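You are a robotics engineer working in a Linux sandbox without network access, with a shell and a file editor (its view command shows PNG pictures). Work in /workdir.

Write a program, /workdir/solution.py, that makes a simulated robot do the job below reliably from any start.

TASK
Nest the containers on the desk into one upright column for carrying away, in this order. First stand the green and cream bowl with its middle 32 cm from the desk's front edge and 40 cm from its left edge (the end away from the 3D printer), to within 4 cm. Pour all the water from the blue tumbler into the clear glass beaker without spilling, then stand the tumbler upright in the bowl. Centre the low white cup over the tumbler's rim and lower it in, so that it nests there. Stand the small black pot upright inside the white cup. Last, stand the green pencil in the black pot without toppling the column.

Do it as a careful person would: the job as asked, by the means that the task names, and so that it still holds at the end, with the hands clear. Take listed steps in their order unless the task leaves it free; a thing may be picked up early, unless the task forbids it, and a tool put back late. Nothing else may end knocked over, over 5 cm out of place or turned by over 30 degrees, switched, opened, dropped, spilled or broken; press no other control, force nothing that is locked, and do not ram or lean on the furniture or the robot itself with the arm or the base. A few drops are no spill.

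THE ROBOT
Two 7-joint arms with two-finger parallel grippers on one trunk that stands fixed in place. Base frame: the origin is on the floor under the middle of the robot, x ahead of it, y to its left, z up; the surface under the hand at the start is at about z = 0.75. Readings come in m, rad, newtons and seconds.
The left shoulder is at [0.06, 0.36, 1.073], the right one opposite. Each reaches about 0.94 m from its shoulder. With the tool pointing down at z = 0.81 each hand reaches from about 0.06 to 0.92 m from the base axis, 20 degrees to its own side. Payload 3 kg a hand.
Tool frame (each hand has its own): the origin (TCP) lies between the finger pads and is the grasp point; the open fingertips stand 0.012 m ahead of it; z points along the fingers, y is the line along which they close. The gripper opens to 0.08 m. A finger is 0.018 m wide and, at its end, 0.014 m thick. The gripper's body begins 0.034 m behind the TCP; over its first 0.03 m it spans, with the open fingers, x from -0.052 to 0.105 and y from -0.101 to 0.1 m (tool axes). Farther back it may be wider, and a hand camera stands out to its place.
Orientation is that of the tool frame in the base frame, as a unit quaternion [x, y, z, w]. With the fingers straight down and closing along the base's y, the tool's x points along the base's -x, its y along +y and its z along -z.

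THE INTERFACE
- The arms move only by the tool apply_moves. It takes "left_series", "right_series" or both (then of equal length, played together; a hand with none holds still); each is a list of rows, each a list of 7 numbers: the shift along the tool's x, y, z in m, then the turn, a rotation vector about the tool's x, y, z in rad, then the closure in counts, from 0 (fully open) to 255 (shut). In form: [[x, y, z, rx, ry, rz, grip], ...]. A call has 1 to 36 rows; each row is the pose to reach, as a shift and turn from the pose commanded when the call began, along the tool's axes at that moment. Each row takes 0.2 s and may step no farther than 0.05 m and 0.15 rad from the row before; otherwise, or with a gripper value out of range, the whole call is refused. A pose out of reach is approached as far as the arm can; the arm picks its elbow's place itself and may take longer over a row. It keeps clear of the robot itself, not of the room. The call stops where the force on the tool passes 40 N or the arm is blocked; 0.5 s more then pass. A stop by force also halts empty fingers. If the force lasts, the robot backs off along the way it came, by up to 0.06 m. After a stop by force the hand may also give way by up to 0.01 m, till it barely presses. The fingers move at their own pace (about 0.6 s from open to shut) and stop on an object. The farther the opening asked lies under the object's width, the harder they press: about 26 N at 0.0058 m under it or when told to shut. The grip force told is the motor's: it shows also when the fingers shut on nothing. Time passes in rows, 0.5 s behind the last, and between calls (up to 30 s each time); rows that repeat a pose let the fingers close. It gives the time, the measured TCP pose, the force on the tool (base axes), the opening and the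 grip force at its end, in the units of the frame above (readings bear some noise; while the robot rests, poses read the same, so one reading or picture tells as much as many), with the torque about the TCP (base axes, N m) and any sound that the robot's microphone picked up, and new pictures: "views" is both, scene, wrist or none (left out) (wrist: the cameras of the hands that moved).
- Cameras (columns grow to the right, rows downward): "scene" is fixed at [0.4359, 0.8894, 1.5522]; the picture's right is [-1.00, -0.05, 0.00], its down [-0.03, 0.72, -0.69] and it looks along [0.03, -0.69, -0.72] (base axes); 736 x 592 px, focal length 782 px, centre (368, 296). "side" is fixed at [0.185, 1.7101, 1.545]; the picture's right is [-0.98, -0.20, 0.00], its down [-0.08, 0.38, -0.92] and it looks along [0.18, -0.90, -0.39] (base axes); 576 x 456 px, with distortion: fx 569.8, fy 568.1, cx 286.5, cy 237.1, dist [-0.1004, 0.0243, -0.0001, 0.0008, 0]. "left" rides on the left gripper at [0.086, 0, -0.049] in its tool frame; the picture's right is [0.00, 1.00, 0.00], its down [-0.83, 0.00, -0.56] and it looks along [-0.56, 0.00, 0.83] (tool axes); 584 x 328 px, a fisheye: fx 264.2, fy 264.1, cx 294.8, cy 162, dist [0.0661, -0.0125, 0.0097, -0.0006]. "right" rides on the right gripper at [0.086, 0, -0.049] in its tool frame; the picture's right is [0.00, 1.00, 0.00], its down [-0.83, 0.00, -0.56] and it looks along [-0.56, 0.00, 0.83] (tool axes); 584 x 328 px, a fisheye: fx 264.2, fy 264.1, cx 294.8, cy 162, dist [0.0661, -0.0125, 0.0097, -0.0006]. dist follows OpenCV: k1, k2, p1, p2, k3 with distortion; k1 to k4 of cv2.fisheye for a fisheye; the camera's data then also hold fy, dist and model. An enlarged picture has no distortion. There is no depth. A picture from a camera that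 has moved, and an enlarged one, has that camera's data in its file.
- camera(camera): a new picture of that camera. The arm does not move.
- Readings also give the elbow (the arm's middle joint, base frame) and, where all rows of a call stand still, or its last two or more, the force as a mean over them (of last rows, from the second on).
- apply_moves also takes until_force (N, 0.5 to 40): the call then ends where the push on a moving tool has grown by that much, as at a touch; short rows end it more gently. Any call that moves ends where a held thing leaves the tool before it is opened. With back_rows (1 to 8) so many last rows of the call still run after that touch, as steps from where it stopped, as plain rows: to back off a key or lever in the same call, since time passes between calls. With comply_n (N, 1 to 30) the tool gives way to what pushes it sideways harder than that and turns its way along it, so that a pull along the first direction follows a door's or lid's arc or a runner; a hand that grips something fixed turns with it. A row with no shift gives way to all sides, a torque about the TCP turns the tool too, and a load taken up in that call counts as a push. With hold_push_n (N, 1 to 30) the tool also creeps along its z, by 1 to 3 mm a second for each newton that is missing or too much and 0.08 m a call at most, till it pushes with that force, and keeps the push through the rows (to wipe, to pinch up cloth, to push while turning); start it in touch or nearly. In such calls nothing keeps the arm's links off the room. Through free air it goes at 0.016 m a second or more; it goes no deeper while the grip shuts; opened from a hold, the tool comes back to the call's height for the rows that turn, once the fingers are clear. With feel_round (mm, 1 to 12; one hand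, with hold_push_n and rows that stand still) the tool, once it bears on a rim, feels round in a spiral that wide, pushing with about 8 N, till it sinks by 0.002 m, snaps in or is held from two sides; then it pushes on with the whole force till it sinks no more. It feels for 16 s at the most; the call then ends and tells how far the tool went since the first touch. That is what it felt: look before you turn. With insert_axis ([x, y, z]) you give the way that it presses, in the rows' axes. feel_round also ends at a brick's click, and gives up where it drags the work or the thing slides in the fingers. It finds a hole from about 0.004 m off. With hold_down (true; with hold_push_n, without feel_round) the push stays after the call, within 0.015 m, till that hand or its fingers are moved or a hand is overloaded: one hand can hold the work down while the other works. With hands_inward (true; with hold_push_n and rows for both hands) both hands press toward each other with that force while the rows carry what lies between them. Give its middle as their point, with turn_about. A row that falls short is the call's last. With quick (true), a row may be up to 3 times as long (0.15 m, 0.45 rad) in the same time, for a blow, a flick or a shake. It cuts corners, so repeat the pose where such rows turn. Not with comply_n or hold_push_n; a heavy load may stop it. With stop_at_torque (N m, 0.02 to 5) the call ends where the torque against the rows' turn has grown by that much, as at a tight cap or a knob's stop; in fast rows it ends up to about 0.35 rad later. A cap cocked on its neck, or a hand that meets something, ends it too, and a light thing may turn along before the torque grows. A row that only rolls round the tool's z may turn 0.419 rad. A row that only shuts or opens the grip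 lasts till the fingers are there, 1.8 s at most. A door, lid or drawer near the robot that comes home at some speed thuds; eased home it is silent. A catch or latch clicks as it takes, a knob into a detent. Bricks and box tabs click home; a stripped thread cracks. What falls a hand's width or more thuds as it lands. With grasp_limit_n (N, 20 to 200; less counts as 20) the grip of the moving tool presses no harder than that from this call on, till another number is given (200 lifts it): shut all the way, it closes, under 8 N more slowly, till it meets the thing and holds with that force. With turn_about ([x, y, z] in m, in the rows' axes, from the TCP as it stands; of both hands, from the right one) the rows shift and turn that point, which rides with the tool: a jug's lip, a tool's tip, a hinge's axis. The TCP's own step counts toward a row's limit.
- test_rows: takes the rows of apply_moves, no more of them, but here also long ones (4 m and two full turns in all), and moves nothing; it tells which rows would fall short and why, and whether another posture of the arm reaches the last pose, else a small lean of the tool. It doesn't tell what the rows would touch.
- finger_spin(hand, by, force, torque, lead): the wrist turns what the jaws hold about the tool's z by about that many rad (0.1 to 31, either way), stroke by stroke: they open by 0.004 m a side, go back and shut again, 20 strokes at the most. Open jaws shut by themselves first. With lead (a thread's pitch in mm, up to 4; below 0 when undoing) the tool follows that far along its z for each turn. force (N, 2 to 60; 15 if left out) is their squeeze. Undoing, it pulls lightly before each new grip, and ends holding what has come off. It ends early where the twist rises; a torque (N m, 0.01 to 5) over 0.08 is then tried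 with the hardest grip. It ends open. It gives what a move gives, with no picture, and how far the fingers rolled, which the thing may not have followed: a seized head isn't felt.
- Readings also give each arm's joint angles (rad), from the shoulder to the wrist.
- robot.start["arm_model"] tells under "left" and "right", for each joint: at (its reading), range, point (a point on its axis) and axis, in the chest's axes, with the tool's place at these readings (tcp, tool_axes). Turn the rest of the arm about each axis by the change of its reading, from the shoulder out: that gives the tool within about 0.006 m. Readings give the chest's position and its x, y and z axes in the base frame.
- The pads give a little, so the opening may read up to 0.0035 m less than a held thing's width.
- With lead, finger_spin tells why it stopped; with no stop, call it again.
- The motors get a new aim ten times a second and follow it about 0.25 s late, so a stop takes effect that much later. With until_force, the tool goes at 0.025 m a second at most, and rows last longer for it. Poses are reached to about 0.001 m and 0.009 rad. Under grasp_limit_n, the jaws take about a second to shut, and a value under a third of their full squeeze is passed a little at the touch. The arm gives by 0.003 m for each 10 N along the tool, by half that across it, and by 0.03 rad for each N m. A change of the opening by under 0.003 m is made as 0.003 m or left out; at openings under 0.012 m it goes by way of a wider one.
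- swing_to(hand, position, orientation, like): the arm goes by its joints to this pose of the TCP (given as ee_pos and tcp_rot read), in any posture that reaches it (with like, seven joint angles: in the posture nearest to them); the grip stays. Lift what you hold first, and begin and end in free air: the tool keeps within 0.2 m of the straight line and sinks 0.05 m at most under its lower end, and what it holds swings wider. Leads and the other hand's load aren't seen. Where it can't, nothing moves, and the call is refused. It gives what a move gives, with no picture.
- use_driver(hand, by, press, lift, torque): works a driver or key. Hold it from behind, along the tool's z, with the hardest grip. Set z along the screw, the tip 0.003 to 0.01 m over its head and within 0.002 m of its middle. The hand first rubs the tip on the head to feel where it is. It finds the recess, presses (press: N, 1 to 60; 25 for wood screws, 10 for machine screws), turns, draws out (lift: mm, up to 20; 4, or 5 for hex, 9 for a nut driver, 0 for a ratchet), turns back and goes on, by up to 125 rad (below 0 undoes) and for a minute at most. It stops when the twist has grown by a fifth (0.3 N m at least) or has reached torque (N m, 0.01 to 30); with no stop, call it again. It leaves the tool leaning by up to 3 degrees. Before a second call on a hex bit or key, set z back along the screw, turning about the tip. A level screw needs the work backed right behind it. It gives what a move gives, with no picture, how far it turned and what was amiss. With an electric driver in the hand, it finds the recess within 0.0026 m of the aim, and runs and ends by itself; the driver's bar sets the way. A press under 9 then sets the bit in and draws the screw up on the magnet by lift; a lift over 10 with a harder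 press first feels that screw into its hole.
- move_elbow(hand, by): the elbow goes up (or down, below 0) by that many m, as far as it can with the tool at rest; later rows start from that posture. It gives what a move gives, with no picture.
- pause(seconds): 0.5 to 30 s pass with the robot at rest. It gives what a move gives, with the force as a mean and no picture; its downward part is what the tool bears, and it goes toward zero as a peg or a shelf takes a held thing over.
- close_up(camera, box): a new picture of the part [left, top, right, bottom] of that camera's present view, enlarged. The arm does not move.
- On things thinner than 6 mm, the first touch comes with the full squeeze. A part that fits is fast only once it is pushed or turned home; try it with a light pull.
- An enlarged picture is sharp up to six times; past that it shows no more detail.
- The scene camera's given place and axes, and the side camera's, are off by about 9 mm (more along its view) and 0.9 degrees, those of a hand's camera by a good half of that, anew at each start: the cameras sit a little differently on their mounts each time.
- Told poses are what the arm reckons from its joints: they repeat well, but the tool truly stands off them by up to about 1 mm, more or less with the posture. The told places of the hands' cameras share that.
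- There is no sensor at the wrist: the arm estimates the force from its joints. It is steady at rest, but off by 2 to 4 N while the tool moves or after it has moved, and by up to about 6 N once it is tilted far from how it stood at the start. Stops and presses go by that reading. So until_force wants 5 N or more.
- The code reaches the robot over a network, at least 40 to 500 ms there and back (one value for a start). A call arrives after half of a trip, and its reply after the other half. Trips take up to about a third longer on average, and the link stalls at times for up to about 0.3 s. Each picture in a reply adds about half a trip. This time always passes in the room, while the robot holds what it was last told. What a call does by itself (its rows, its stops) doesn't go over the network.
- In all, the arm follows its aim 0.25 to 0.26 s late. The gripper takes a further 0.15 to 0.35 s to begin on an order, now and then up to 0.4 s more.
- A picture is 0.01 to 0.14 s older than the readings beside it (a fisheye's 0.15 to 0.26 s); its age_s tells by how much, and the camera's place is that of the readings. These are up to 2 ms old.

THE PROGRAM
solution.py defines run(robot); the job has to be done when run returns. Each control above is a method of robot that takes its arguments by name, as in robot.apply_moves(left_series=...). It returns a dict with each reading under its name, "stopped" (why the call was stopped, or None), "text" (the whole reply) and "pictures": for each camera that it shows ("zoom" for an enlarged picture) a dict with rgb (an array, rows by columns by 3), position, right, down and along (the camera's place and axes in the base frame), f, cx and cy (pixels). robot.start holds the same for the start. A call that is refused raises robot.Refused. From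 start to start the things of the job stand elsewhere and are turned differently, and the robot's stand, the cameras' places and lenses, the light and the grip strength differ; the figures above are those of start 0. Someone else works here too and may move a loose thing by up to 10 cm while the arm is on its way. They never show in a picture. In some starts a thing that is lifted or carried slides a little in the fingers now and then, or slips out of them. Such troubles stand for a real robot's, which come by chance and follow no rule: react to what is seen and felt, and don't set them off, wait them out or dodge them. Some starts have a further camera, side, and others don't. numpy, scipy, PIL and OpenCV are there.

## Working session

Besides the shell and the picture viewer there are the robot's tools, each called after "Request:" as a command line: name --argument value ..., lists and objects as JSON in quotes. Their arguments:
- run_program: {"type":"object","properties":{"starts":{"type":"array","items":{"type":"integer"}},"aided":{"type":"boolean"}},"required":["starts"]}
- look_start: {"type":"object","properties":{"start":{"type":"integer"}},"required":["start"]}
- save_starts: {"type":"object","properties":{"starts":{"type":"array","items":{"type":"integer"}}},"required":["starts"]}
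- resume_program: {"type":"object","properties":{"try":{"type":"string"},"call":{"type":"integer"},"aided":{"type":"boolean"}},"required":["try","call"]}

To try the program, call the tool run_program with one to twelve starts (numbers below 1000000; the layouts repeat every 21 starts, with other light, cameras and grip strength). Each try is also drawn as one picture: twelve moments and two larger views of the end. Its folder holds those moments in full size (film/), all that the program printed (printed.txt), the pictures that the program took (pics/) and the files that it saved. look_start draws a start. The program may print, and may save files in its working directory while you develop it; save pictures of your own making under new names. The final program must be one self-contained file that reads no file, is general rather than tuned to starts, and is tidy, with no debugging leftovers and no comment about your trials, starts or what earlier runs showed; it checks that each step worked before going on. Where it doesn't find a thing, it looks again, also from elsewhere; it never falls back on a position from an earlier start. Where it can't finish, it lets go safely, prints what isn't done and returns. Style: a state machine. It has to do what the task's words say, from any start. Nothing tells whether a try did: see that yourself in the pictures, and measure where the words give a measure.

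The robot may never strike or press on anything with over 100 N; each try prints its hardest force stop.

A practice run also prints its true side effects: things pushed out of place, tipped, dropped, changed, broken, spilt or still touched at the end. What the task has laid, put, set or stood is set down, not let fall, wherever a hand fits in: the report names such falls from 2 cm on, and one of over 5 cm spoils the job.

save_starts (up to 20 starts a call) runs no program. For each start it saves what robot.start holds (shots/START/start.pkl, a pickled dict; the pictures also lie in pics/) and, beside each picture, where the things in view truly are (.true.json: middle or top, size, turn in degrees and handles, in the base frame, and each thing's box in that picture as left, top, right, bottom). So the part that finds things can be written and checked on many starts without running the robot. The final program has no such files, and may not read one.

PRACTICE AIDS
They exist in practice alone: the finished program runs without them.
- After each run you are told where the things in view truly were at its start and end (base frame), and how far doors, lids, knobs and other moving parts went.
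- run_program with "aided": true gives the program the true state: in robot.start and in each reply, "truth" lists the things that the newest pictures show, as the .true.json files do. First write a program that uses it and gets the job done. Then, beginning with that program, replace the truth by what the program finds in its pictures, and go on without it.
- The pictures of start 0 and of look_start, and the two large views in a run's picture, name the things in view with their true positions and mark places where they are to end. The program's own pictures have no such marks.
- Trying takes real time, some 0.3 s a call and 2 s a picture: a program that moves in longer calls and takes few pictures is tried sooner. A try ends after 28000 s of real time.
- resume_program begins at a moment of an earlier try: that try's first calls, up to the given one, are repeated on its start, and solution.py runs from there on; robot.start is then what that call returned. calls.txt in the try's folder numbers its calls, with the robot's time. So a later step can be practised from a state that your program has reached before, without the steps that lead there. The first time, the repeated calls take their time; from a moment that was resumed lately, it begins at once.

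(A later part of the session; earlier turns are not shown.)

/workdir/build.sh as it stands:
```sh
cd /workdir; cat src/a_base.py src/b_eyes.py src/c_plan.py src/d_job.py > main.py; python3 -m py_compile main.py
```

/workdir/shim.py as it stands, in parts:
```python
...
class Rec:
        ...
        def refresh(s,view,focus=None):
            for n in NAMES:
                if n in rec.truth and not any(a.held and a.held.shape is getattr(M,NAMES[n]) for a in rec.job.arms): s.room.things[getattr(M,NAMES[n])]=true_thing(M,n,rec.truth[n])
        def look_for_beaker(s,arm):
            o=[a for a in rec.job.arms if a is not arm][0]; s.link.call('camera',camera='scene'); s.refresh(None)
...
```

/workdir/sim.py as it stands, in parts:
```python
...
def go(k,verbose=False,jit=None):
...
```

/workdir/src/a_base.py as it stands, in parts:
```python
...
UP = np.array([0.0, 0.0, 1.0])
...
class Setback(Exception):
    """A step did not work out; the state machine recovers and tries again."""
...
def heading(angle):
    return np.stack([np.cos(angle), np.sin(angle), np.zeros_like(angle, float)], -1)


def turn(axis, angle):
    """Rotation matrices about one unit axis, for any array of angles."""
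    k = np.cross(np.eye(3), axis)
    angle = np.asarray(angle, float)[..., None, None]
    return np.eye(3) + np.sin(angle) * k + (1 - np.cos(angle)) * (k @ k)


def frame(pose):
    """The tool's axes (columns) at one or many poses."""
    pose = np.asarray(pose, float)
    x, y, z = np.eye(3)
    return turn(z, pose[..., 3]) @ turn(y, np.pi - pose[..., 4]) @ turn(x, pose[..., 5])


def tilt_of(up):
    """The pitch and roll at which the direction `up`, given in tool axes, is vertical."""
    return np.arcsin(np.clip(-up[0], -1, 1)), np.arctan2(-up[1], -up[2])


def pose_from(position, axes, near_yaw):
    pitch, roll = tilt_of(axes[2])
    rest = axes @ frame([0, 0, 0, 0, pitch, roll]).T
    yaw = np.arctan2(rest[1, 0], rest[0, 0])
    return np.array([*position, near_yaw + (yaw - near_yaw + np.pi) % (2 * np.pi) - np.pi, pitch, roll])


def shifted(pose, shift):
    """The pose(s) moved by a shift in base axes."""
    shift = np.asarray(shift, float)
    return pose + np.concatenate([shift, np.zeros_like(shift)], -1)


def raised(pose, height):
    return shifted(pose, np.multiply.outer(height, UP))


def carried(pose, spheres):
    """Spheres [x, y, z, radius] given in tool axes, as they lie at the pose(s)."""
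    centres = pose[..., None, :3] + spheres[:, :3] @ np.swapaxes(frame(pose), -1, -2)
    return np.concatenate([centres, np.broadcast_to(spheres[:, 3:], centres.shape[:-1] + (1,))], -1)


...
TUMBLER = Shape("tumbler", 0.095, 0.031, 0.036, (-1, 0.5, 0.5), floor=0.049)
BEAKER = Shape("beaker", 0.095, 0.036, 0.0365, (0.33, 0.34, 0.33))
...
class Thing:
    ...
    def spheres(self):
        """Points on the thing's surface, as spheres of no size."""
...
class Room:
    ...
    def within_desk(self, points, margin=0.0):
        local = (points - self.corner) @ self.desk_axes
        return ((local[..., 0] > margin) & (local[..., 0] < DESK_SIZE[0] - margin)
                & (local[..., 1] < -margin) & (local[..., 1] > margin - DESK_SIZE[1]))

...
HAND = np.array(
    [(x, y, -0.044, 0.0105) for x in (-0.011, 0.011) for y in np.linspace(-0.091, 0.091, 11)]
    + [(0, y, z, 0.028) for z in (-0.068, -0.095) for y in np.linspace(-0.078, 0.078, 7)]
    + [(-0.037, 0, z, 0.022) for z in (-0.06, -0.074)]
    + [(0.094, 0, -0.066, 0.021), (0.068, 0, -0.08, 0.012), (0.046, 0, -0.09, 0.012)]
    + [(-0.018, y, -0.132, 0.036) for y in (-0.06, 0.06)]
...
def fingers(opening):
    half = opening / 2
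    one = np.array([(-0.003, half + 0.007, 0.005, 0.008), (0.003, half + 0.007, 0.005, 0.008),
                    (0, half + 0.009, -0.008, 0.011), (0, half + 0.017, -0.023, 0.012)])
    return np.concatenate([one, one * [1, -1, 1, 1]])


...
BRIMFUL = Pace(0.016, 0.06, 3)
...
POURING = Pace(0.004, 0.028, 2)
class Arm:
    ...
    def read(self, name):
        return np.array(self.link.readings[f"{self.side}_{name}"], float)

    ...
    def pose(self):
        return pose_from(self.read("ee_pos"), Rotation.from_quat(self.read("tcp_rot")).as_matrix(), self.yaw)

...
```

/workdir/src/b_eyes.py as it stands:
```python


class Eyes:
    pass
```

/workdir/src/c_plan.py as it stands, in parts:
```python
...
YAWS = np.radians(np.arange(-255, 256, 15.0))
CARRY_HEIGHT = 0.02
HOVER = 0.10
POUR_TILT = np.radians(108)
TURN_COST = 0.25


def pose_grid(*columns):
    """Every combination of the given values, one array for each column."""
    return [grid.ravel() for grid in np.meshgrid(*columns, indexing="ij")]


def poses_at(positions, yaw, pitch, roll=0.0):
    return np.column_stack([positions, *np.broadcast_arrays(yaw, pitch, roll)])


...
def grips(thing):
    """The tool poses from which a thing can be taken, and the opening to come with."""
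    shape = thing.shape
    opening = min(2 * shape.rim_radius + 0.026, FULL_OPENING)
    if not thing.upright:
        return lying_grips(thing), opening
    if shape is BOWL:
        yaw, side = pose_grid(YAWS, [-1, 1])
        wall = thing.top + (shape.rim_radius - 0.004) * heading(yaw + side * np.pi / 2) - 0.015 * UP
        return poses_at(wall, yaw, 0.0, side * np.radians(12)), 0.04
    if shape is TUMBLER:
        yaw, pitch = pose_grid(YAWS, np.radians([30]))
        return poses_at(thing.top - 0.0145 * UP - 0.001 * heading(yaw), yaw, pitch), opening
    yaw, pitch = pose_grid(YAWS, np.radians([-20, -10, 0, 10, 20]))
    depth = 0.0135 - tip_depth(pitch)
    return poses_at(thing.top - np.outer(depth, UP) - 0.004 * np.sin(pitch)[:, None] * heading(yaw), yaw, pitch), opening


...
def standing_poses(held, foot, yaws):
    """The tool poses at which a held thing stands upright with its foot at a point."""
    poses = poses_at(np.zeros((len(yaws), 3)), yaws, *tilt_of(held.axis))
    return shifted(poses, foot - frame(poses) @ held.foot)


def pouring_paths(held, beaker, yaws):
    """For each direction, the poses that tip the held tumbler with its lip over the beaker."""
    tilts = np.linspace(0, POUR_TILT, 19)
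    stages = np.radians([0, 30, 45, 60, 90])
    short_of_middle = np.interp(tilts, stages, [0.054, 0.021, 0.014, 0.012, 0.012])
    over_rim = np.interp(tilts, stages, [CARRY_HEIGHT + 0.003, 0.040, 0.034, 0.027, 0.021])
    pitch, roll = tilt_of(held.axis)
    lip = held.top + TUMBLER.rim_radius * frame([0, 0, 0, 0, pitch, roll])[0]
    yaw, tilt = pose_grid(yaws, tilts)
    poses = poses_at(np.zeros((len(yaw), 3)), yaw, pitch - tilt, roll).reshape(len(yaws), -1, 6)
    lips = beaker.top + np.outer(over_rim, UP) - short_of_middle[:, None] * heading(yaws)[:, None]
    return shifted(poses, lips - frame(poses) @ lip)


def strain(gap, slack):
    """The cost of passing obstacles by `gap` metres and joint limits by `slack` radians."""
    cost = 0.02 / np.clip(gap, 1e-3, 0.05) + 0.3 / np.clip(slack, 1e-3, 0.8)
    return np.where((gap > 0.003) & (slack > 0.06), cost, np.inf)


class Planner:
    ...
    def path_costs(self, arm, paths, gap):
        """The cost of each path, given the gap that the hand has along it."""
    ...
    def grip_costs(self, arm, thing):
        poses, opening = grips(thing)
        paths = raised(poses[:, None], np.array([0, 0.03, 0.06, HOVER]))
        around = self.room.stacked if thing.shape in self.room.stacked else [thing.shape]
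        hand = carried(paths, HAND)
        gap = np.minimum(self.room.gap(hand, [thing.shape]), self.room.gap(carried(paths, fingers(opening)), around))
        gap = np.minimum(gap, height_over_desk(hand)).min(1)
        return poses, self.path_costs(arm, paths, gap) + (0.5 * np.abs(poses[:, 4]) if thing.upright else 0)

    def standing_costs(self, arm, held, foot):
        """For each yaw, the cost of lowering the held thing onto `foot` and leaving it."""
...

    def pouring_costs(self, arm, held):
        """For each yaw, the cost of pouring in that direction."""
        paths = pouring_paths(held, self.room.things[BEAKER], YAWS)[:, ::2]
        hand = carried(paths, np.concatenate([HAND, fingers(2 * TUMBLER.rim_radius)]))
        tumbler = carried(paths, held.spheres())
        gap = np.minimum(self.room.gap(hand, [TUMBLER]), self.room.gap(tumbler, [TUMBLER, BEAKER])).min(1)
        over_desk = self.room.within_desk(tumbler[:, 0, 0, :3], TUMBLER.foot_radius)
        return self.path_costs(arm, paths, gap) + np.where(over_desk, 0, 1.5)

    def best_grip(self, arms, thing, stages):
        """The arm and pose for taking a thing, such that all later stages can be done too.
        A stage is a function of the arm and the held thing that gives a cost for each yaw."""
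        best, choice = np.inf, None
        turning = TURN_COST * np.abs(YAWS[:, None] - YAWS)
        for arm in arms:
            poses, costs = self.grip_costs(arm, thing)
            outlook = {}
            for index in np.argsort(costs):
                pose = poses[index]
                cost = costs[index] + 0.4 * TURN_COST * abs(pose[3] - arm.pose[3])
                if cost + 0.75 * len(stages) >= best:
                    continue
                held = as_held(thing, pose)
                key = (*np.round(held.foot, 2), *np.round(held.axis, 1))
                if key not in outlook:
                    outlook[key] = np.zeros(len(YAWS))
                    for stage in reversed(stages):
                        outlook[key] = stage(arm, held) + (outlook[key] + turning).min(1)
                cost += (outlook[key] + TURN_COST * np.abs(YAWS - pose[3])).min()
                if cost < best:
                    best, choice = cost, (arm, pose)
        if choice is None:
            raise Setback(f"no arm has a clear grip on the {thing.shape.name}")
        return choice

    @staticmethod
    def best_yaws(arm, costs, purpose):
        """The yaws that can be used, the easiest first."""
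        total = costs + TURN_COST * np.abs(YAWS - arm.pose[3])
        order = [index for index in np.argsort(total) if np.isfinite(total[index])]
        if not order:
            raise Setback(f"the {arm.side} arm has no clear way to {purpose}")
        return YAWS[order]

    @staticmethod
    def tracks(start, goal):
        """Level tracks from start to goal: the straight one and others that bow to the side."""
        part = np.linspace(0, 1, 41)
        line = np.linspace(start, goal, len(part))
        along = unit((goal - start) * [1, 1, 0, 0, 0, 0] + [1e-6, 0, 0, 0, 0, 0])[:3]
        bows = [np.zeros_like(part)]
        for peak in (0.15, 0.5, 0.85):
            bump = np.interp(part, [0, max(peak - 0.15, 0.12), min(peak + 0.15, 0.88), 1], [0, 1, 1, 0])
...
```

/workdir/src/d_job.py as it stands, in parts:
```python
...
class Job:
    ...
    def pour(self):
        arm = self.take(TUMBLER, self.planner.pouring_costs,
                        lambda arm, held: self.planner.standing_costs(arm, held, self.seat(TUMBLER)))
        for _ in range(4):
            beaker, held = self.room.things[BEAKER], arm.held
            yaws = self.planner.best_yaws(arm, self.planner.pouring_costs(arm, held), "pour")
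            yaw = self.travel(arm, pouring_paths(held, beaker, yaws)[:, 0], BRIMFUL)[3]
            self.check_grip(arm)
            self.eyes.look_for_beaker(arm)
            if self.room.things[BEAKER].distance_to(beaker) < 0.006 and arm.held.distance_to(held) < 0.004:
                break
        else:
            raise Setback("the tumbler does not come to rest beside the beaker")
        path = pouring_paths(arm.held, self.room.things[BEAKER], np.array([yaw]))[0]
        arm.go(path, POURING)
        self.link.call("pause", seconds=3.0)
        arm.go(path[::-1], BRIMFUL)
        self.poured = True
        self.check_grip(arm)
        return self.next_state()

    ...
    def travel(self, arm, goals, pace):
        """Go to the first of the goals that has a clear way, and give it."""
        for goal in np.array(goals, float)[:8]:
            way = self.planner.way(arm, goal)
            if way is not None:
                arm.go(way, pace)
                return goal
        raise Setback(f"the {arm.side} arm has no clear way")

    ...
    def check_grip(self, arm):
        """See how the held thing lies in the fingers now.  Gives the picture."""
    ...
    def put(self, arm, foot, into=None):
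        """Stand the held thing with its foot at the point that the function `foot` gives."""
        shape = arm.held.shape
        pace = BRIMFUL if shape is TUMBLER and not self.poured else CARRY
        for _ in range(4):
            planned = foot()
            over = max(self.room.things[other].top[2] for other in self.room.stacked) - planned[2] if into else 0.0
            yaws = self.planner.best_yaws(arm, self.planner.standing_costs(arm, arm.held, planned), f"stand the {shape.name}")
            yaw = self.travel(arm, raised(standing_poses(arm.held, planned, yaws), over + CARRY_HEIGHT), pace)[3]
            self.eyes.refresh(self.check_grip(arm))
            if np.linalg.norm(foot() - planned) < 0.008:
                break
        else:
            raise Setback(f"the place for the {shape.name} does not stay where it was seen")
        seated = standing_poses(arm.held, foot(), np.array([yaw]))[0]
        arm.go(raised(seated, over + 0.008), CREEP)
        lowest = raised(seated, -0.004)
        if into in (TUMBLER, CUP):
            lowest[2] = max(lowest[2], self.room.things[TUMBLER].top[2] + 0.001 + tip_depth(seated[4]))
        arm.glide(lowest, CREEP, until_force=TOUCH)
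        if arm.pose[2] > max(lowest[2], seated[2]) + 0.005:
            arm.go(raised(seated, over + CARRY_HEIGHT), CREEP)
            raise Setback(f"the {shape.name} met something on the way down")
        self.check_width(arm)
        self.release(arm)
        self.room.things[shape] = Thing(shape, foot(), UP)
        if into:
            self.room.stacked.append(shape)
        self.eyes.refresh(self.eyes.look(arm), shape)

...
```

```bash
cd /workdir && python3 - <<'EOF'
s=open('src/c_plan.py').read()
s=s.replace("POUR_TILT = np.radians(108)\n","POUR_TILT = np.radians(104)\nSWERVES = np.radians([0, -30, 30, -45, 45])\n")
s=s.replace("""        yaw, pitch = pose_grid(YAWS, np.radians([30]))
        return poses_at(thing.top - 0.0145 * UP - 0.001 * heading(yaw), yaw, pitch), opening
""","""        yaw, pitch = pose_grid(YAWS, np.radians([-30, -42, -55]))
        ahead = np.interp(-pitch, np.radians([30, 42, 55]), [0.003, 0.004, 0.006])
        depth = (PALM_CLEARANCE + ahead + shape.rim_radius * np.sin(pitch)) / np.cos(pitch)
        poses = poses_at(thing.top - np.outer(depth, UP), yaw, pitch)
        return shifted(poses, -ahead[:, None] * frame(poses)[..., 2]), opening
""")
s=s.replace("TURN_COST = 0.25\n","PALM_CLEARANCE = 0.0297\nTURN_COST = 0.25\n")
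a=s.index("def pouring_paths"); b=s.index("def strain")
s=s[:a]+'''def pouring_paths(held, beaker, yaws, swerve):
    """For each yaw, the poses that tip the held tumbler with its lip over the beaker.
    The water leaves on the camera's side, `swerve` off the middle between the fingers."""
    tilts = np.linspace(0, POUR_TILT, 19)
    stages = np.radians([0, 30, 45, 60, 90])
    short_of_middle = np.interp(tilts, stages, [0.054, 0.021, 0.014, 0.012, 0.012])
    over_rim = np.interp(tilts, stages, [CARRY_HEIGHT + 0.003, 0.040, 0.034, 0.027, 0.021])
    over_rim += 0.008 * np.sin(swerve) ** 2 * np.sin(tilts)
    toward = heading(np.pi + swerve)
    upright = frame([0, 0, 0, 0, *tilt_of(held.axis)])
    lip = held.top + TUMBLER.rim_radius * toward @ upright
    path = np.array([pose_from(over * UP - short * toward - axes @ lip, axes, 0.0) for short, over, axes
                     in zip(short_of_middle, over_rim, turn(np.cross(UP, toward), tilts) @ upright)])
    positions = beaker.top + path[:, :3] @ np.swapaxes(turn(UP, yaws), 1, 2)
    return np.concatenate([positions, path[:, 3:] + np.multiply.outer(yaws, [1, 0, 0])[:, None]], 2)


'''+s[b:]
a=s.index("    def pouring_costs"); b=s.index("    def best_grip")
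s=s[:a]+'''    def pours(self, arm, held):
        """All paths for pouring, swerve by swerve and yaw by yaw, and their costs."""
        paths = np.concatenate([pouring_paths(held, self.room.things[BEAKER], YAWS, swerve) for swerve in SWERVES])
        hand = carried(paths[:, ::2], np.concatenate([HAND, fingers(2 * TUMBLER.rim_radius)]))
        tumbler = carried(paths[:, ::2], held.spheres())
        gap = np.minimum(self.room.gap(hand, [TUMBLER]), self.room.gap(tumbler, [TUMBLER, BEAKER])).min(1)
        over_desk = self.room.within_desk(tumbler[:, 0, 0, :3], TUMBLER.foot_radius)
        costs = self.path_costs(arm, paths[:, ::2], gap) + np.where(over_desk, 0, 1.5)
        return paths, costs + np.repeat(SWERVES ** 2, len(YAWS))

    def pouring_costs(self, arm, held):
        """For each yaw, the cost of the best way to pour."""
        return self.pours(arm, held)[1].reshape(len(SWERVES), -1).min(0)

'''+s[b:]
s=s.replace("+ (0.5 * np.abs(poses[:, 4]) if thing.upright else 0)","+ (poses[:, 4] ** 2 * 1.5 if thing.upright else 0)")
a=s.index("    @staticmethod\n    def best_yaws"); b=s.index("    @staticmethod\n    def tracks")
s=s[:a]+'''    @staticmethod
    def ranked(arm, goals, costs, purpose):
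        """The indices of the goals that can be used, the easiest first."""
        total = costs + TURN_COST * np.abs(goals[:, 3] - arm.pose[3])
        order = np.argsort(total)[:np.isfinite(total).sum()]
        if not len(order):
            raise Setback(f"the {arm.side} arm has no clear way to {purpose}")
        return order

'''+s[b:]
open('src/c_plan.py','w').write(s)

s=open('src/d_job.py').read()
s=s.replace("""            yaws = self.planner.best_yaws(arm, self.planner.pouring_costs(arm, held), "pour")
            yaw = self.travel(arm, pouring_paths(held, beaker, yaws)[:, 0], BRIMFUL)[3]
            self.check_grip(arm)
            self.eyes.look_for_beaker(arm)
""","""            paths, costs = self.planner.pours(arm, held)
            order = self.planner.ranked(arm, paths[:, 0], costs, "pour")
            swerve, yaw = divmod(order[self.travel(arm, paths[order, 0], BRIMFUL)], len(YAWS))
            self.eyes.refresh(self.check_grip(arm), BEAKER)
""")
s=s.replace("np.array([yaw]))[0]\n        arm.go(path, POURING)","YAWS, SWERVES[swerve])[yaw]\n        arm.go(path, POURING)")
s=s.replace('''        """Go to the first of the goals that has a clear way, and give it."""
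        for goal in np.array(goals, float)[:8]:''','''        """Go to the first of the goals that has a clear way, and give its index."""
        for index, goal in enumerate(np.array(goals, float)[:8]):''').replace("                return goal\n","                return index\n")
s=s.replace("""            yaws = self.planner.best_yaws(arm, self.planner.standing_costs(arm, arm.held, planned), f"stand the {shape.name}")
            yaw = self.travel(arm, raised(standing_poses(arm.held, planned, yaws), over + CARRY_HEIGHT), pace)[3]
""","""            goals = raised(standing_poses(arm.held, planned, YAWS), over + CARRY_HEIGHT)
            costs = self.planner.standing_costs(arm, arm.held, planned)
            order = self.planner.ranked(arm, goals, costs, f"stand the {shape.name}")
            yaw = YAWS[order[self.travel(arm, goals[order], pace)]]
""")
open('src/d_job.py','w').write(s)
EOF
sh build.sh; (OMP_NUM_THREADS=1 timeout 560 python3 -c "
import sim
for k in range(0,21,2): sim.go(k)" > v/a.txt 2>&1 &) ; OMP_NUM_THREADS=1 timeout 560 python3 -c "
import sim
for k in range(1,21,2): sim.go(k)" > v/b.txt 2>&1; sleep 20; sort -n v/a.txt v/b.txt | cut -c1-330
```

```text
0 t 232.8 cpu 6 slack 0.18 l[15,0,12] l[15,0,12] l[-30,-30,-0] l[-130,58,-67] l[-105,-30,0] l[-90,20,0] l[-90,20,-0] r[0,10,-0] r[0,10,-0] r[72,-35,0] r[75,55,-0] set()
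1 t 254.2 cpu 7 slack 0.2 r[150,0,0] r[150,0,-0] l[30,0,12] l[0,0,12] l[-75,-30,-0] l[-50,58,67] l[-120,-30,-0] r[-15,0,0] r[-15,0,-0] r[-30,0,0] r[-30,0,0] r[72,-35,0] r[75,55,-0] set()
2 t 256.8 cpu 7 slack 0.21 r[135,0,-0] r[135,0,-0] l[30,0,12] l[-15,0,12] l[-120,-30,-0] l[-145,58,-67] l[-120,-30,-0] l[-105,0,-0] l[-105,0,-0] r[-15,0,-0] r[-15,0,0] r[72,-35,0] r[90,55,-0] set()
3 t 255.6 cpu 7 slack 0.18 r[195,-10,-0] r[195,-10,0] l[15,0,12] l[-15,0,12] l[-90,-30,-0] l[-65,58,67] l[-90,-30,-0] l[-45,-0,0] l[-45,-0,0] r[-15,0,0] r[-15,0,0] r[72,-35,-0] r[90,55,-0] set()
4 t 257.6 cpu 6 slack 0.12 r[195,0,-12] r[210,0,-12] l[-45,-55,-0] l[-135,36,-58] l[-150,-55,-0] r[-15,0,0] r[-15,0,0] l[15,0,0] l[15,0,0] r[72,-35,0] r[75,55,-0] set()
5 t 231.2 cpu 6 slack 0.17 l[-60,0,-12] l[-30,0,-12] l[-105,-42,-0] l[-150,42,-68] l[-150,-42,-0] r[30,10,0] r[30,10,-0] r[0,0,-0] r[0,0,-0] r[72,-35,-0] r[90,55,-0] set()
6 t 228.0 cpu 7 slack 0.33 r[75,0,12] r[60,0,12] l[-75,-30,-0] l[-50,58,67] l[-120,-30,-0] l[-45,10,-0] l[-45,10,-0] l[0,10,-0] l[0,10,-0] r[72,-35,-0] r[75,55,-0] set()
7 t 248.8 cpu 8 slack 0.15 l[30,0,12] l[30,0,12] l[-75,-42,-0] l[-75,62,0] l[-120,-42,-0] r[-30,0,-0] r[-30,0,-0] l[-45,20,-0] l[-45,20,-0] r[72,-35,-0] r[75,55,-0] set()
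8 t 229.0 cpu 7 slack 0.35 r[60,0,12] r[90,0,12] l[-60,-42,0] l[-97,52,-52] l[-120,-42,-0] l[-45,10,0] l[-45,10,0] l[-45,-0,-0] l[-45,-0,-0] r[72,-35,0] r[75,55,-0] set()
9 t 229.0 cpu 7 slack 0.11 l[30,0,12] l[30,0,12] l[-90,-42,-0] l[-90,62,0] l[-120,-42,-0] l[-120,0,-0] l[-120,0,-0] r[15,20,-0] r[15,20,-0] r[72,-35,-0] r[75,55,-0] set()
10 t 229.2 cpu 6 slack 0.14 l[30,0,12] l[30,0,12] l[-90,-42,-0] l[-90,62,0] l[-90,-42,-0] r[30,10,0] r[30,10,-0] r[30,0,0] r[30,0,0] r[72,-35,-0] r[90,55,-0] set()
11 t 248.6 cpu 7 slack 0.1 l[15,0,12] l[-30,0,12] l[-60,-30,-0] l[-35,58,67] l[-75,-30,-0] r[0,10,-0] r[0,10,-0] l[0,10,-0] l[0,10,-0] r[72,-35,-0] r[75,55,-0] set()
12 t 255.0 cpu 8 slack 0.31 r[180,10,0] r[135,10,-0] l[45,0,12] l[60,0,12] l[-75,-30,-0] l[-50,58,67] l[-75,-30,0] l[-120,-10,-0] l[-120,-10,-0] l[-120,0,-0] l[-120,0,-0] r[72,-35,-0] r[75,55,-0] set()
13 t 234.0 cpu 6 slack 0.26 l[30,0,12] l[30,0,12] l[-60,-30,-0] l[-35,58,67] l[-60,-30,0] l[-90,10,-0] l[-90,10,-0] l[-75,10,-0] l[-75,10,-0] r[72,-35,0] r[90,55,-0] set()
14 t 143.2 cpu 10 slack 0.33 r[105,-0,12] r[105,-0,12] l[-105,-42,-0] l[-112,52,-52] l[-135,-42,-0] {'setback: the right arm has no clear way'}
15 t 239.6 cpu 7 slack 0.17 l[15,0,12] l[15,0,12] l[-75,-42,0] l[-75,62,0] l[-75,-42,-0] r[-15,10,-0] r[-15,10,-0] l[0,0,-0] l[0,0,-0] l[-108,15,-0] l[-105,-75,0] set()
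16 t 247.0 cpu 7 slack 0.15 r[165,0,12] r[165,0,12] l[-45,-30,-0] l[-35,58,67] l[-120,-30,0] r[-30,0,-0] r[-30,0,-0] l[30,0,0] l[30,0,0] r[72,-35,-0] r[75,55,-0] set()
17 t 235.2 cpu 7 slack 0.25 l[45,0,12] l[45,-0,12] l[-60,-30,-0] l[-160,58,-67] l[-135,-30,-0] r[-15,0,0] r[-15,0,0] r[-15,0,0] r[-15,0,0] r[72,-35,-0] r[90,55,-0] set()
18 t 275.6 cpu 8 slack 0.28 l[30,-10,-0] l[30,-10,-0] r[30,0,12] r[60,0,12] l[-165,-30,-0] l[-194,46,79] l[-210,-30,-0] l[-150,-0,-0] l[-150,-0,-0] l[-150,-0,0] l[-150,-0,0] r[72,-35,-0] r[75,55,-0] set()
19 t 251.0 cpu 7 slack 0.22 r[120,0,12] r[120,-0,12] l[-90,-42,-0] l[-97,52,-52] l[-135,-42,-0] r[-45,20,-0] r[-30,20,-0] l[0,10,-0] l[0,10,-0] r[72,-35,-0] r[75,55,-0] set()
20 t 228.4 cpu 6 slack 0.35 l[30,0,12] l[30,0,12] l[-75,-42,-0] l[-90,62,0] l[-120,-42,-0] l[-120,-10,-0] l[-120,-10,-0] l[-135,0,0] l[-135,0,0] r[72,-35,0] r[75,55,-0] set()
```

```bash
cd /workdir && OMP_NUM_THREADS=1 python3 sim.py 14 | grep -v "^    #.*set_opening" | sed -n '30,52p' | cut -c1-220; python3 dbg1.py 14 2>/dev/null | head -1
```

```text
    #44 t=91.2 travel<pour l n=34 p=[0.783, 0.244, 0.858] w=0.071 ypr=[-105.0, -42.0, -0.0] q=[0.4, 0.9, -0.1, 1.3, -0.8, 1.1, -1.1] heldErr=[0.0, -0.0, 0.0] tilt=0
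    #46 t=97.4 pour l n=27 p=[0.773, 0.28, 0.898] w=0.071 ypr=[-105.0, -42.0, -0.0] q=[0.0, 0.6, 0.1, 1.8, -0.5, 0.5, -1.2] heldErr=[-0.0, 0.0, 0.0] tilt=0
    #47 t=103.6 pour l n=27 p=[0.767, 0.302, 0.904] w=0.071 ypr=[-97.0, -10.0, -17.0] q=[-0.6, 0.7, 0.7, 1.9, 0.3, 0.2, -2.0] heldErr=[0.0, -0.0, 0.0] tilt=0
    #48 t=109.8 pour l n=27 p=[0.762, 0.322, 0.907] w=0.071 ypr=[-99.0, 24.0, -31.0] q=[-1.0, 1.1, 1.1, 1.9, 0.8, 0.3, -2.7] heldErr=[-0.0, 0.0, -0.0] tilt=0
    #49 t=109.8 pour l n=0 p=[0.762, 0.322, 0.907] w=0.071 ypr=[-112.0, 52.0, -52.0] q=[-1.0, 1.1, 1.1, 1.9, 0.8, 0.3, -2.7] heldErr=[-0.0, 0.0, -0.0] tilt=0
    #50 t=114.8 pour l n=21 p=[0.77, 0.292, 0.901] w=0.071 ypr=[-112.0, 52.0, -52.0] q=[0.1, 0.6, 0.0, 1.9, 0.4, 0.3, -1.9] heldErr=[0.0, -0.0, -0.0] tilt=0
    #51 t=119.8 pour l n=21 p=[0.783, 0.244, 0.858] w=0.071 ypr=[-97.0, 7.0, -24.0] q=[0.6, 0.9, -0.4, 1.4, -0.5, 1.0, -1.2] heldErr=[0.0, -0.0, 0.0] tilt=0
 119.8 s  STAND_TUMBLER
    #53 t=124.0 travel<put<stack l n=17 p=[0.718, -0.002, 0.917] w=0.071 ypr=[-105.0, -42.0, -0.0] q=[0.7, 0.8, -0.1, 1.4, -0.8, 1.0, -1.3] heldErr=[-0.0, -0.0, 0.0] tilt=0
    #55 t=125.6 put<stack l n=4 p=[0.718, -0.002, 0.905] w=0.071 ypr=[-135.0, -42.0, -0.0] q=[0.7, 0.8, -0.1, 1.4, -0.8, 1.0, -1.2] heldErr=[0.0, 0.0, 0.0] tilt=0
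    #56 t=128.8 put<stack l n=12 p=[0.718, -0.002, 0.831] w=0.071 ypr=[-135.0, -42.0, -0.0] q=[0.7, 0.9, -0.1, 1.3, -0.9, 1.0, -1.2] heldErr=[-0.0, 0.0, 0.0] tilt=0
    #58 t=132.2 release<put<stack l n=6 p=[0.718, -0.002, 0.861] w=0.08 ypr=[-135.0, -42.0, -0.0] q=[0.7, 0.9, -0.0, 1.4, -0.9, 1.0, -1.2]
    #59 t=134.2 release<put<stack l n=6 p=[0.718, -0.002, 0.916] w=0.08 ypr=[-135.0, -42.0, -0.0] q=[0.7, 0.8, -0.0, 1.4, -0.9, 1.0, -1.2]
 134.2 s  NEST_CUP
    #61 t=139.6 travel<park<clear_for l n=23 p=[0.42, 0.28, 1.08] w=0.08 ypr=[-135.0, -42.0, -0.0] q=[0.3, -0.6, -0.1, 2.6, -0.0, 1.1, 0.2]
    #62 t=143.2 park<clear_for<approach l n=14 p=[0.24, 0.62, 1.17] w=0.08 ypr=[0.0, 0.0, 0.0] q=[-0.3, -0.9, -0.5, 2.5, -0.4, 1.5, -0.1]
          setback: the right arm has no clear way
 143.2 s  RECOVER
 143.2 s  NEST_CUP
          setback: the right arm has no clear way
 143.2 s  RECOVER
 143.2 s  NEST_CUP
          setback: the right arm has no clear way
14 corner [0.4  0.4  0.75] {'bowl': [0.72, 0.0], 'tumbler': [0.425, -0.05], 'beaker': [0.76, 0.334], 'cup': [0.727, -0.29], 'pot': [0.493, -0.292], 'pencil': [0.607, -0.284], 'spray bottle': [0.628, -0.29]}
```

Request:
run_program --starts '[0,1,2,4]' --aided true

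```text
start 0: the program ran to its end; ended at 289 s after 146 calls; force stops 0; side effects: none; picture: runs/011_start0/film.png
truly, at the start (base frame, m): bowl middle [0.789, 0.045, 0.783], turned 177.0 degrees; black desk top top [0.65, 0.12, 0.75], turned -90.0 degrees; water tumbler middle [0.421, 0.335, 0.798], turned 41.0 degrees; lab beaker middle [0.735, 0.394, 0.797], turned 110.0 degrees; bowl top [0.789, 0.045, 0.754], turned 177.0 degrees; desiccant cup middle [0.691, -0.171, 0.773], turned 67.0 degrees; printed pot middle [0.497, 0.116, 0.779], turned -82.0 degrees; silica cup top [0.691, -0.171, 0.754], turned 67.0 degrees; pencil middle [0.577, -0.124, 0.754], turned -108.0 degrees; tool stand top [0.497, 0.116, 0.754], turned -82.0 degrees; print head lead middle [0.616, -0.309, 1.046]; spray button middle [0.578, -0.19, 0.858], slid to -0.0 (shut 0.0, open 0.004); gantry end stop middle [0.663, -0.274, 0.886], slid to -0.0 (shut 0.0, open 0.002); spray bottle middle [0.578, -0.19, 0.798], turned -142.0 degrees; gantry lead middle [0.761, -0.268, 0.896]; print head middle [0.588, -0.378, 0.925], slid to 0.0 (shut 0.0, open 0.17)
truly, at the end (base frame, m): bowl middle [0.671, 0.098, 0.783], turned 170.0 degrees; black desk top top [0.65, 0.12, 0.75], turned -90.0 degrees; water tumbler middle [0.672, 0.099, 0.802], turned -31.0 degrees; lab beaker middle [0.735, 0.394, 0.797], turned 110.0 degrees; bowl top [0.671, 0.098, 0.754], turned 170.0 degrees; desiccant cup middle [0.672, 0.099, 0.826], turned 72.0 degrees; printed pot middle [0.671, 0.099, 0.836], turned -82.0 degrees; silica cup top [0.672, 0.099, 0.807], turned 72.0 degrees; pencil middle [0.67, 0.086, 0.869], turned 79.0 degrees; tool stand top [0.671, 0.099,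 0.811], turned -82.0 degrees; spray button middle [0.578, -0.19, 0.858], slid to -0.0 (shut 0.0, open 0.004); spray bottle middle [0.578, -0.19, 0.798], turned -142.0 degrees; gantry lead middle [0.761, -0.268, 0.896]; sticky note middle [0.412, -0.084, 0.754], its own corners [[0.371, -0.05, 0.753], [0.377, -0.125, 0.753], [0.452, -0.119, 0.754], [0.446, -0.044, 0.754]], 100% lying open; sticky note pad middle [0.411, -0.085, 0.751], turned -85.0 degrees; printer power switch middle [0.7, -0.272, 0.784], turned to -12.0 degrees (shut -12.0, open 12.0)
truly, parts that move: spray button slides from 0 (shut) to 4 (open) mm: -0 at the start, -0 to -0 on the way, -0 at the end; gantry end stop slides from 0 (shut) to 2 (open) mm: -0 at the start, -0 to -0 on the way, -0 at the end; print head slides from 0 (shut) to 170 (open) mm: 0 at the start, 0 to 0 on the way, 0 at the end; home key slides from 0 (shut) to 2 (open) mm: -0 at the start, -0 to -0 on the way, -0 at the end; file key slides from 0 (shut) to 2 (open) mm: -0 at the start, -0 to -0 on the way, -0 at the end; print key slides from 0 (shut) to 2 (open) mm: -0 at the start, -0 to -0 on the way, -0 at the end; preheat key slides from 0 (shut) to 2 (open) mm: -0 at the start, -0 to -0 on the way, -0 at the end; printer gantry slides from 0 (shut) to 200 (open) mm: -0 at the start, -0 to -0 on the way, -0 at the end
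EXC

start 1: the program ran to its end; ended at 262 s after 131 calls; force stops 0; side effects: none; picture: runs/011_start1/film.png
truly, at the start (base frame, m): bowl middle [0.701, -0.179, 0.783], turned -1.0 degrees; black desk top top [0.65, 0.02, 0.75], turned -90.0 degrees; water tumbler middle [0.437, 0.123, 0.798], turned 118.0 degrees; lab beaker middle [0.419, 0.248, 0.797], turned 30.0 degrees; bowl top [0.701, -0.179, 0.754], turned -1.0 degrees; desiccant cup middle [0.634, 0.007, 0.773], turned -75.0 degrees; printed pot middle [0.582, 0.132, 0.779], turned 163.0 degrees; silica cup top [0.634, 0.007, 0.754], turned -75.0 degrees; pencil middle [0.577, -0.224, 0.754], turned -108.0 degrees; tool stand top [0.582, 0.132, 0.754], turned 163.0 degrees; print head lead middle [0.615, -0.409, 1.046]; parts bin middle [0.963, -0.162, 1.262], turned -90.0 degrees; spray button middle [0.578, -0.29, 0.858], slid to -0.0 (shut 0.0, open 0.004); gantry end stop middle [0.663, -0.374, 0.886], slid to -0.0 (shut 0.0, open 0.002); gantry lead middle [0.761, -0.369, 0.896]; parts bin middle [0.963, -0.055, 1.262], turned -90.0 degrees
truly, at the end (base frame, m): bowl middle [0.67, 0.015, 0.783], turned -26.0 degrees; black desk top top [0.65, 0.02, 0.75], turned -90.0 degrees; water tumbler middle [0.67, 0.015, 0.802], turned 87.0 degrees; lab beaker middle [0.419, 0.248, 0.797], turned 30.0 degrees; bowl top [0.67, 0.015, 0.754], turned -26.0 degrees; desiccant cup middle [0.671, 0.015, 0.832], turned -74.0 degrees; printed pot middle [0.67, 0.015, 0.843], turned 162.0 degrees; silica cup top [0.671, 0.015, 0.814], turned -74.0 degrees; pencil middle [0.665, 0.004, 0.876], turned 64.0 degrees; tool stand top [0.671, 0.015, 0.818], turned 162.0 degrees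; filament middle [0.606, -0.574, 1.144]; taped box flap middle [0.523, 0.737, 0.878], turned to 238.0 degrees (shut 0.0, open 255.0); home key middle [0.471, -0.727, 0.803], slid to -0.0 (shut 0.0, open 0.002); print head lead middle [0.615, -0.409, 1.046]; print head middle [0.588, -0.478, 0.925], slid to 0.0 (shut 0.0, open 0.17); print key middle [0.489, -0.727, 0.811], slid to -0.0 (shut 0.0, open 0.002)
truly, parts that move: spray button slides from 0 (shut) to 4 (open) mm: -0 at the start, -0 to -0 on the way, -0 at the end; gantry end stop slides from 0 (shut) to 2 (open) mm: -0 at the start, -0 to -0 on the way, -0 at the end; home key slides from 0 (shut) to 2 (open) mm: -0 at the start, -0 to -0 on the way, -0 at the end; print head slides from 0 (shut) to 170 (open) mm: 0 at the start, 0 to 0 on the way, 0 at the end; right box flap turns from 0 (shut) to 255 (open) degrees: 246 at the start, 246 to 246 on the way, 246 at the end; taped box flap turns from 0 (shut) to 255 (open) degrees: 238 at the start, 238 to 238 on the way, 238 at the end; printer power switch turns from -12 (shut) to 12 (open) degrees: -12 at the start, -12 to -12 on the way, -12 at the end; print key slides from 0 (shut) to 2 (open) mm: -0 at the start, -0 to -0 on the way, -0 at the end
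setbacks 0

start 2: the program ran to its end; ended at 276 s after 143 calls; force stops 0; side effects: none; picture: runs/011_start2/film.png
truly, at the start (base frame, m): bowl middle [0.727, -0.036, 0.783], turned -82.0 degrees; black desk top top [0.6, 0.07, 0.75], turned -90.0 degrees; water tumbler middle [0.446, 0.091, 0.798], turned 107.0 degrees; lab beaker middle [0.785, 0.144, 0.797], turned -119.0 degrees; bowl top [0.727, -0.036, 0.754], turned -82.0 degrees; desiccant cup middle [0.548, -0.034, 0.773], turned -66.0 degrees; printed pot middle [0.474, 0.173, 0.779], turned -90.0 degrees; silica cup top [0.548, -0.034, 0.754], turned -66.0 degrees; pencil middle [0.527, -0.174, 0.754], turned -108.0 degrees; tool stand top [0.474, 0.173, 0.754], turned -90.0 degrees; print head lead middle [0.566, -0.359, 1.046]; parts bin middle [0.913, -0.112, 1.262], turned -90.0 degrees; pin bag middle [0.953, -0.112, 1.272], turned -90.0 degrees; gantry lead middle [0.711, -0.319, 0.896]; parts bin middle [0.913, -0.005, 1.262], turned -90.0 degrees; parts bin middle [0.894, -0.384, 1.252], turned -90.0 degrees
truly, at the end (base frame, m): bowl middle [0.62, 0.049, 0.783], turned -125.0 degrees; black desk top top [0.6, 0.07, 0.75], turned -90.0 degrees; water tumbler middle [0.62, 0.048, 0.802], turned 109.0 degrees; lab beaker middle [0.785, 0.144, 0.797], turned -119.0 degrees; bowl top [0.62, 0.049, 0.754], turned -125.0 degrees; desiccant cup middle [0.621, 0.048, 0.83], turned -67.0 degrees; printed pot middle [0.621, 0.048, 0.841], turned -91.0 degrees; silica cup top [0.621, 0.048, 0.812], turned -67.0 degrees; pencil middle [0.609, 0.055, 0.873], turned -38.0 degrees; tool stand top [0.621, 0.048, 0.816], turned -91.0 degrees; spray button middle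 [0.528, -0.24, 0.858], slid to -0.0 (shut 0.0, open 0.004); spray bottle middle [0.528, -0.24, 0.798], turned -142.0 degrees; gantry end stop middle [0.613, -0.324, 0.886], slid to -0.0 (shut 0.0, open 0.002); gantry lead middle [0.711, -0.319, 0.896]; sticky note middle [0.361, -0.135, 0.754], its own corners [[0.321, -0.1, 0.753], [0.327, -0.175, 0.753], [0.402, -0.169, 0.754], [0.396, -0.094, 0.754]], 100% lying open; sticky note pad middle [0.361, -0.135, 0.751], turned -85.0 degrees
truly, parts that move: home key slides from 0 (shut) to 2 (open) mm: -0 at the start, -0 to -0 on the way, -0 at the end; print key slides from 0 (shut) to 2 (open) mm: -0 at the start, -0 to -0 on the way, -0 at the end; file key slides from 0 (shut) to 2 (open) mm: -0 at the start, -0 to -0 on the way, -0 at the end; taped box flap turns from 0 (shut) to 255 (open) degrees: 238 at the start, 238 to 238 on the way, 238 at the end; preheat key slides from 0 (shut) to 2 (open) mm: -0 at the start, -0 to -0 on the way, -0 at the end; spray button slides from 0 (shut) to 4 (open) mm: -0 at the start, -0 to -0 on the way, -0 at the end; gantry end stop slides from 0 (shut) to 2 (open) mm: -0 at the start, -0 to -0 on the way, -0 at the end; head end stop slides from 0 (shut) to 2 (open) mm: -0 at the start, -0 to -0 on the way, -0 at the end
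EXC

start 4: the program ran to its end; ended at 313 s after 124 calls; force stops 0; side effects: none; picture: runs/011_start4/film.png
truly, at the start (base frame, m): bowl middle [0.727, -0.209, 0.783], turned -102.0 degrees; black desk top top [0.65, 0.02, 0.75], turned -90.0 degrees; water tumbler middle [0.395, 0.185, 0.798], turned 90.0 degrees; lab beaker middle [0.863, 0.068, 0.797], turned 88.0 degrees; bowl top [0.727, -0.209, 0.754], turned -102.0 degrees; desiccant cup middle [0.401, 0.051, 0.773], turned 126.0 degrees; printed pot middle [0.443, -0.11, 0.779], turned 129.0 degrees; silica cup top [0.401, 0.051, 0.754], turned 126.0 degrees; pencil middle [0.577, -0.224, 0.754], turned -108.0 degrees; tool stand top [0.443, -0.11, 0.754], turned 129.0 degrees; print head lead middle [0.615, -0.409, 1.046]; spray button middle [0.578, -0.29, 0.858], slid to -0.0 (shut 0.0, open 0.004); head end stop middle [0.605, -0.432, 0.942], slid to -0.0 (shut 0.0, open 0.002); parts bin middle [0.963, 0.174, 1.262], turned -90.0 degrees; gantry end stop middle [0.663, -0.374, 0.886], slid to -0.0 (shut 0.0, open 0.002); filament middle [0.606, -0.574, 1.144]
truly, at the end (base frame, m): bowl middle [0.671, -0.001, 0.783], turned -99.0 degrees; black desk top top [0.65, 0.02, 0.75], turned -90.0 degrees; water tumbler middle [0.671, -0.003, 0.802], turned -14.0 degrees; lab beaker middle [0.863, 0.068, 0.797], turned 88.0 degrees; bowl top [0.671, -0.001, 0.754], turned -99.0 degrees; desiccant cup middle [0.671, -0.003, 0.834], turned 127.0 degrees; printed pot middle [0.671, -0.001, 0.844], turned 135.0 degrees; silica cup top [0.671, -0.003, 0.815], turned 127.0 degrees; pencil middle [0.667, -0.013, 0.876], turned 74.0 degrees; tool stand top [0.671,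 -0.001, 0.819], turned 135.0 degrees; filament middle [0.606, -0.574, 1.144]; taped box flap middle [0.523, 0.737, 0.878], turned to 238.0 degrees (shut 0.0, open 255.0); home key middle [0.471, -0.727, 0.803], slid to -0.0 (shut 0.0, open 0.002); print head lead middle [0.615, -0.409, 1.046]; print head middle [0.588, -0.478, 0.925], slid to 0.0 (shut 0.0, open 0.17)
truly, parts that move: spray button slides from 0 (shut) to 4 (open) mm: -0 at the start, -0 to -0 on the way, -0 at the end; head end stop slides from 0 (shut) to 2 (open) mm: -0 at the start, -0 to -0 on the way, -0 at the end; gantry end stop slides from 0 (shut) to 2 (open) mm: -0 at the start, -0 to -0 on the way, -0 at the end; home key slides from 0 (shut) to 2 (open) mm: -0 at the start, -0 to -0 on the way, -0 at the end; print head slides from 0 (shut) to 170 (open) mm: 0 at the start, 0 to 0 on the way, 0 at the end; right box flap turns from 0 (shut) to 255 (open) degrees: 246 at the start, 246 to 246 on the way, 246 at the end; taped box flap turns from 0 (shut) to 255 (open) degrees: 238 at the start, 238 to 238 on the way, 238 at the end; printer power switch turns from -12 (shut) to 12 (open) degrees: -12 at the start, -12 to -12 on the way, -12 at the end
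setbacks 0
```

```bash
cd /workdir && for s in 0 1 2 4; do echo == $s; grep -v "^    #" runs/011_start$s/log.txt | cut -c1-170 | grep -v "^ *[0-9.]* s  [A-Z_]*$" | head -30; done; du -sh runs/011_start0
```

```text
== 0
      ** MOVED bowl [0.789, 0.045, 0.783] -> [0.782, 0.045, 0.783] tilt 0
          setback: the bowl slid in the fingers
      !! stopped in row 5 (left hand): the force on the tool changed by as much as was asked; the commanded pose now lies on the row's line, as far along as the tool got
      !! stopped in row 4 (left hand): the force on the tool changed by as much as was asked; the commanded pose now lies on the row's line, as far along as the tool got
      !! stopped in row 12 (left hand): the force on the tool changed by as much as was asked; the commanded pose now lies on the row's line, as far along as the tool got
      ** MOVED pencil [0.577, -0.124, 0.754] -> [0.562, -0.074, 0.754] tilt 30
      !! stopped in row 7 (right hand): the force on the tool changed by as much as was asked; the commanded pose now lies on the row's line, as far along as the tool got
          setback: the fingers met something on the way down to the pencil
      !! stopped in row 11 (right hand): the force on the tool changed by as much as was asked; the commanded pose now lies on the row's line, as far along as the tool go
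      ** MOVED pencil [0.669, 0.086, 0.872] -> [0.67, 0.086, 0.869] tilt 110
          setback: the right arm has no clear way
          setback: the right arm has no clear way
          setback: the right arm has no clear way
          setback: the right arm has no clear way
          setback: the right arm has no clear way
          setback: the right arm has no clear way
          setback: the right arm has no clear way
          setback: the right arm has no clear way
          setback: the right arm has no clear way
          setback: the right arm has no clear way
          setback: the right arm has no clear way
          setback: the right arm has no clear way
          setback: the right arm has no clear way
Traceback (most recent call last):
  File "/workdir/shim.py", line 80, in run
    job.run()
    ~~~~~~~^^
  File "/workdir/main.py", line 725, in run
    self.give_up()
    ~~~~~~~~~~~~^^
== 1
      !! stopped in row 3 (right hand): the force on the tool changed by as much as was asked; the commanded pose now lies on the row's line, as far along as the tool got
      ** MOVED bowl [0.701, -0.179, 0.783] -> [0.706, -0.175, 0.784] tilt 1
      !! stopped in row 4 (left hand): the force on the tool changed by as much as was asked; the commanded pose now lies on the row's line, as far along as the tool got
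      !! stopped in row 12 (left hand): the force on the tool changed by as much as was asked; the commanded pose now lies on the row's line, as far along as the tool got
      ** MOVED pencil [0.662, 0.005, 0.879] -> [0.665, 0.004, 0.876] tilt 109
real 430 cpu 7
== 2
      !! stopped in row 4 (right hand): the force on the tool changed by as much as was asked; the commanded pose now lies on the row's line, as far along as the tool got
      ** MOVED bowl [0.727, -0.036, 0.783] -> [0.729, -0.033, 0.783] tilt 0
      !! stopped in row 12 (left hand): the force on the tool changed by as much as was asked; the commanded pose now lies on the row's line, as far along as the tool got
      !! stopped in row 9 (right hand): the force on the tool changed by as much as was asked; the commanded pose now lies on the row's line, as far along as the tool got
          setback: the right arm has no clear way
          setback: the right arm has no clear way
          setback: the right arm has no clear way
          setback: the right arm has no clear way
          setback: the right arm has no clear way
          setback: the right arm has no clear way
          setback: the right arm has no clear way
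          setback: the right arm has no clear way
          setback: the right arm has no clear way
          setback: the right arm has no clear way
          setback: the right arm has no clear way
          setback: the right arm has no clear way
          setback: the right arm has no clear way
          setback: the right arm has no clear way
          setback: the right arm has no clear way
Traceback (most recent call last):
  File "/workdir/shim.py", line 80, in run
    job.run()
    ~~~~~~~^^
  File "/workdir/main.py", line 725, in run
    self.give_up()
    ~~~~~~~~~~~~^^
  File "/workdir/main.py", line 813, in give_up
    self.park(arm)
    ~~~~~~~~~^^^^^
  File "/workdir/main.py", line 860, in park
== 4
      ** MOVED bowl [0.727, -0.209, 0.783] -> [0.675, -0.175, 0.783] tilt 0
      ** MOVED bowl [0.675, -0.175, 0.783] -> [0.677, -0.172, 0.784] tilt 1
      !! stopped in row 4 (left hand): the force on the tool changed by as much as was asked; the commanded pose now lies on the row's line, as far along as the tool got
      !! stopped in row 12 (left hand): the force on the tool changed by as much as was asked; the commanded pose now lies on the row's line, as far along as the tool got
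      !! stopped in row 11 (right hand): the force on the tool changed by as much as was asked; the commanded pose now lies on the row's line, as far along as the tool go
      ** MOVED pencil [0.665, 0.0, 0.882] -> [0.667, -0.013, 0.876] tilt 116
real 468 cpu 7
48M	runs/011_start0
```

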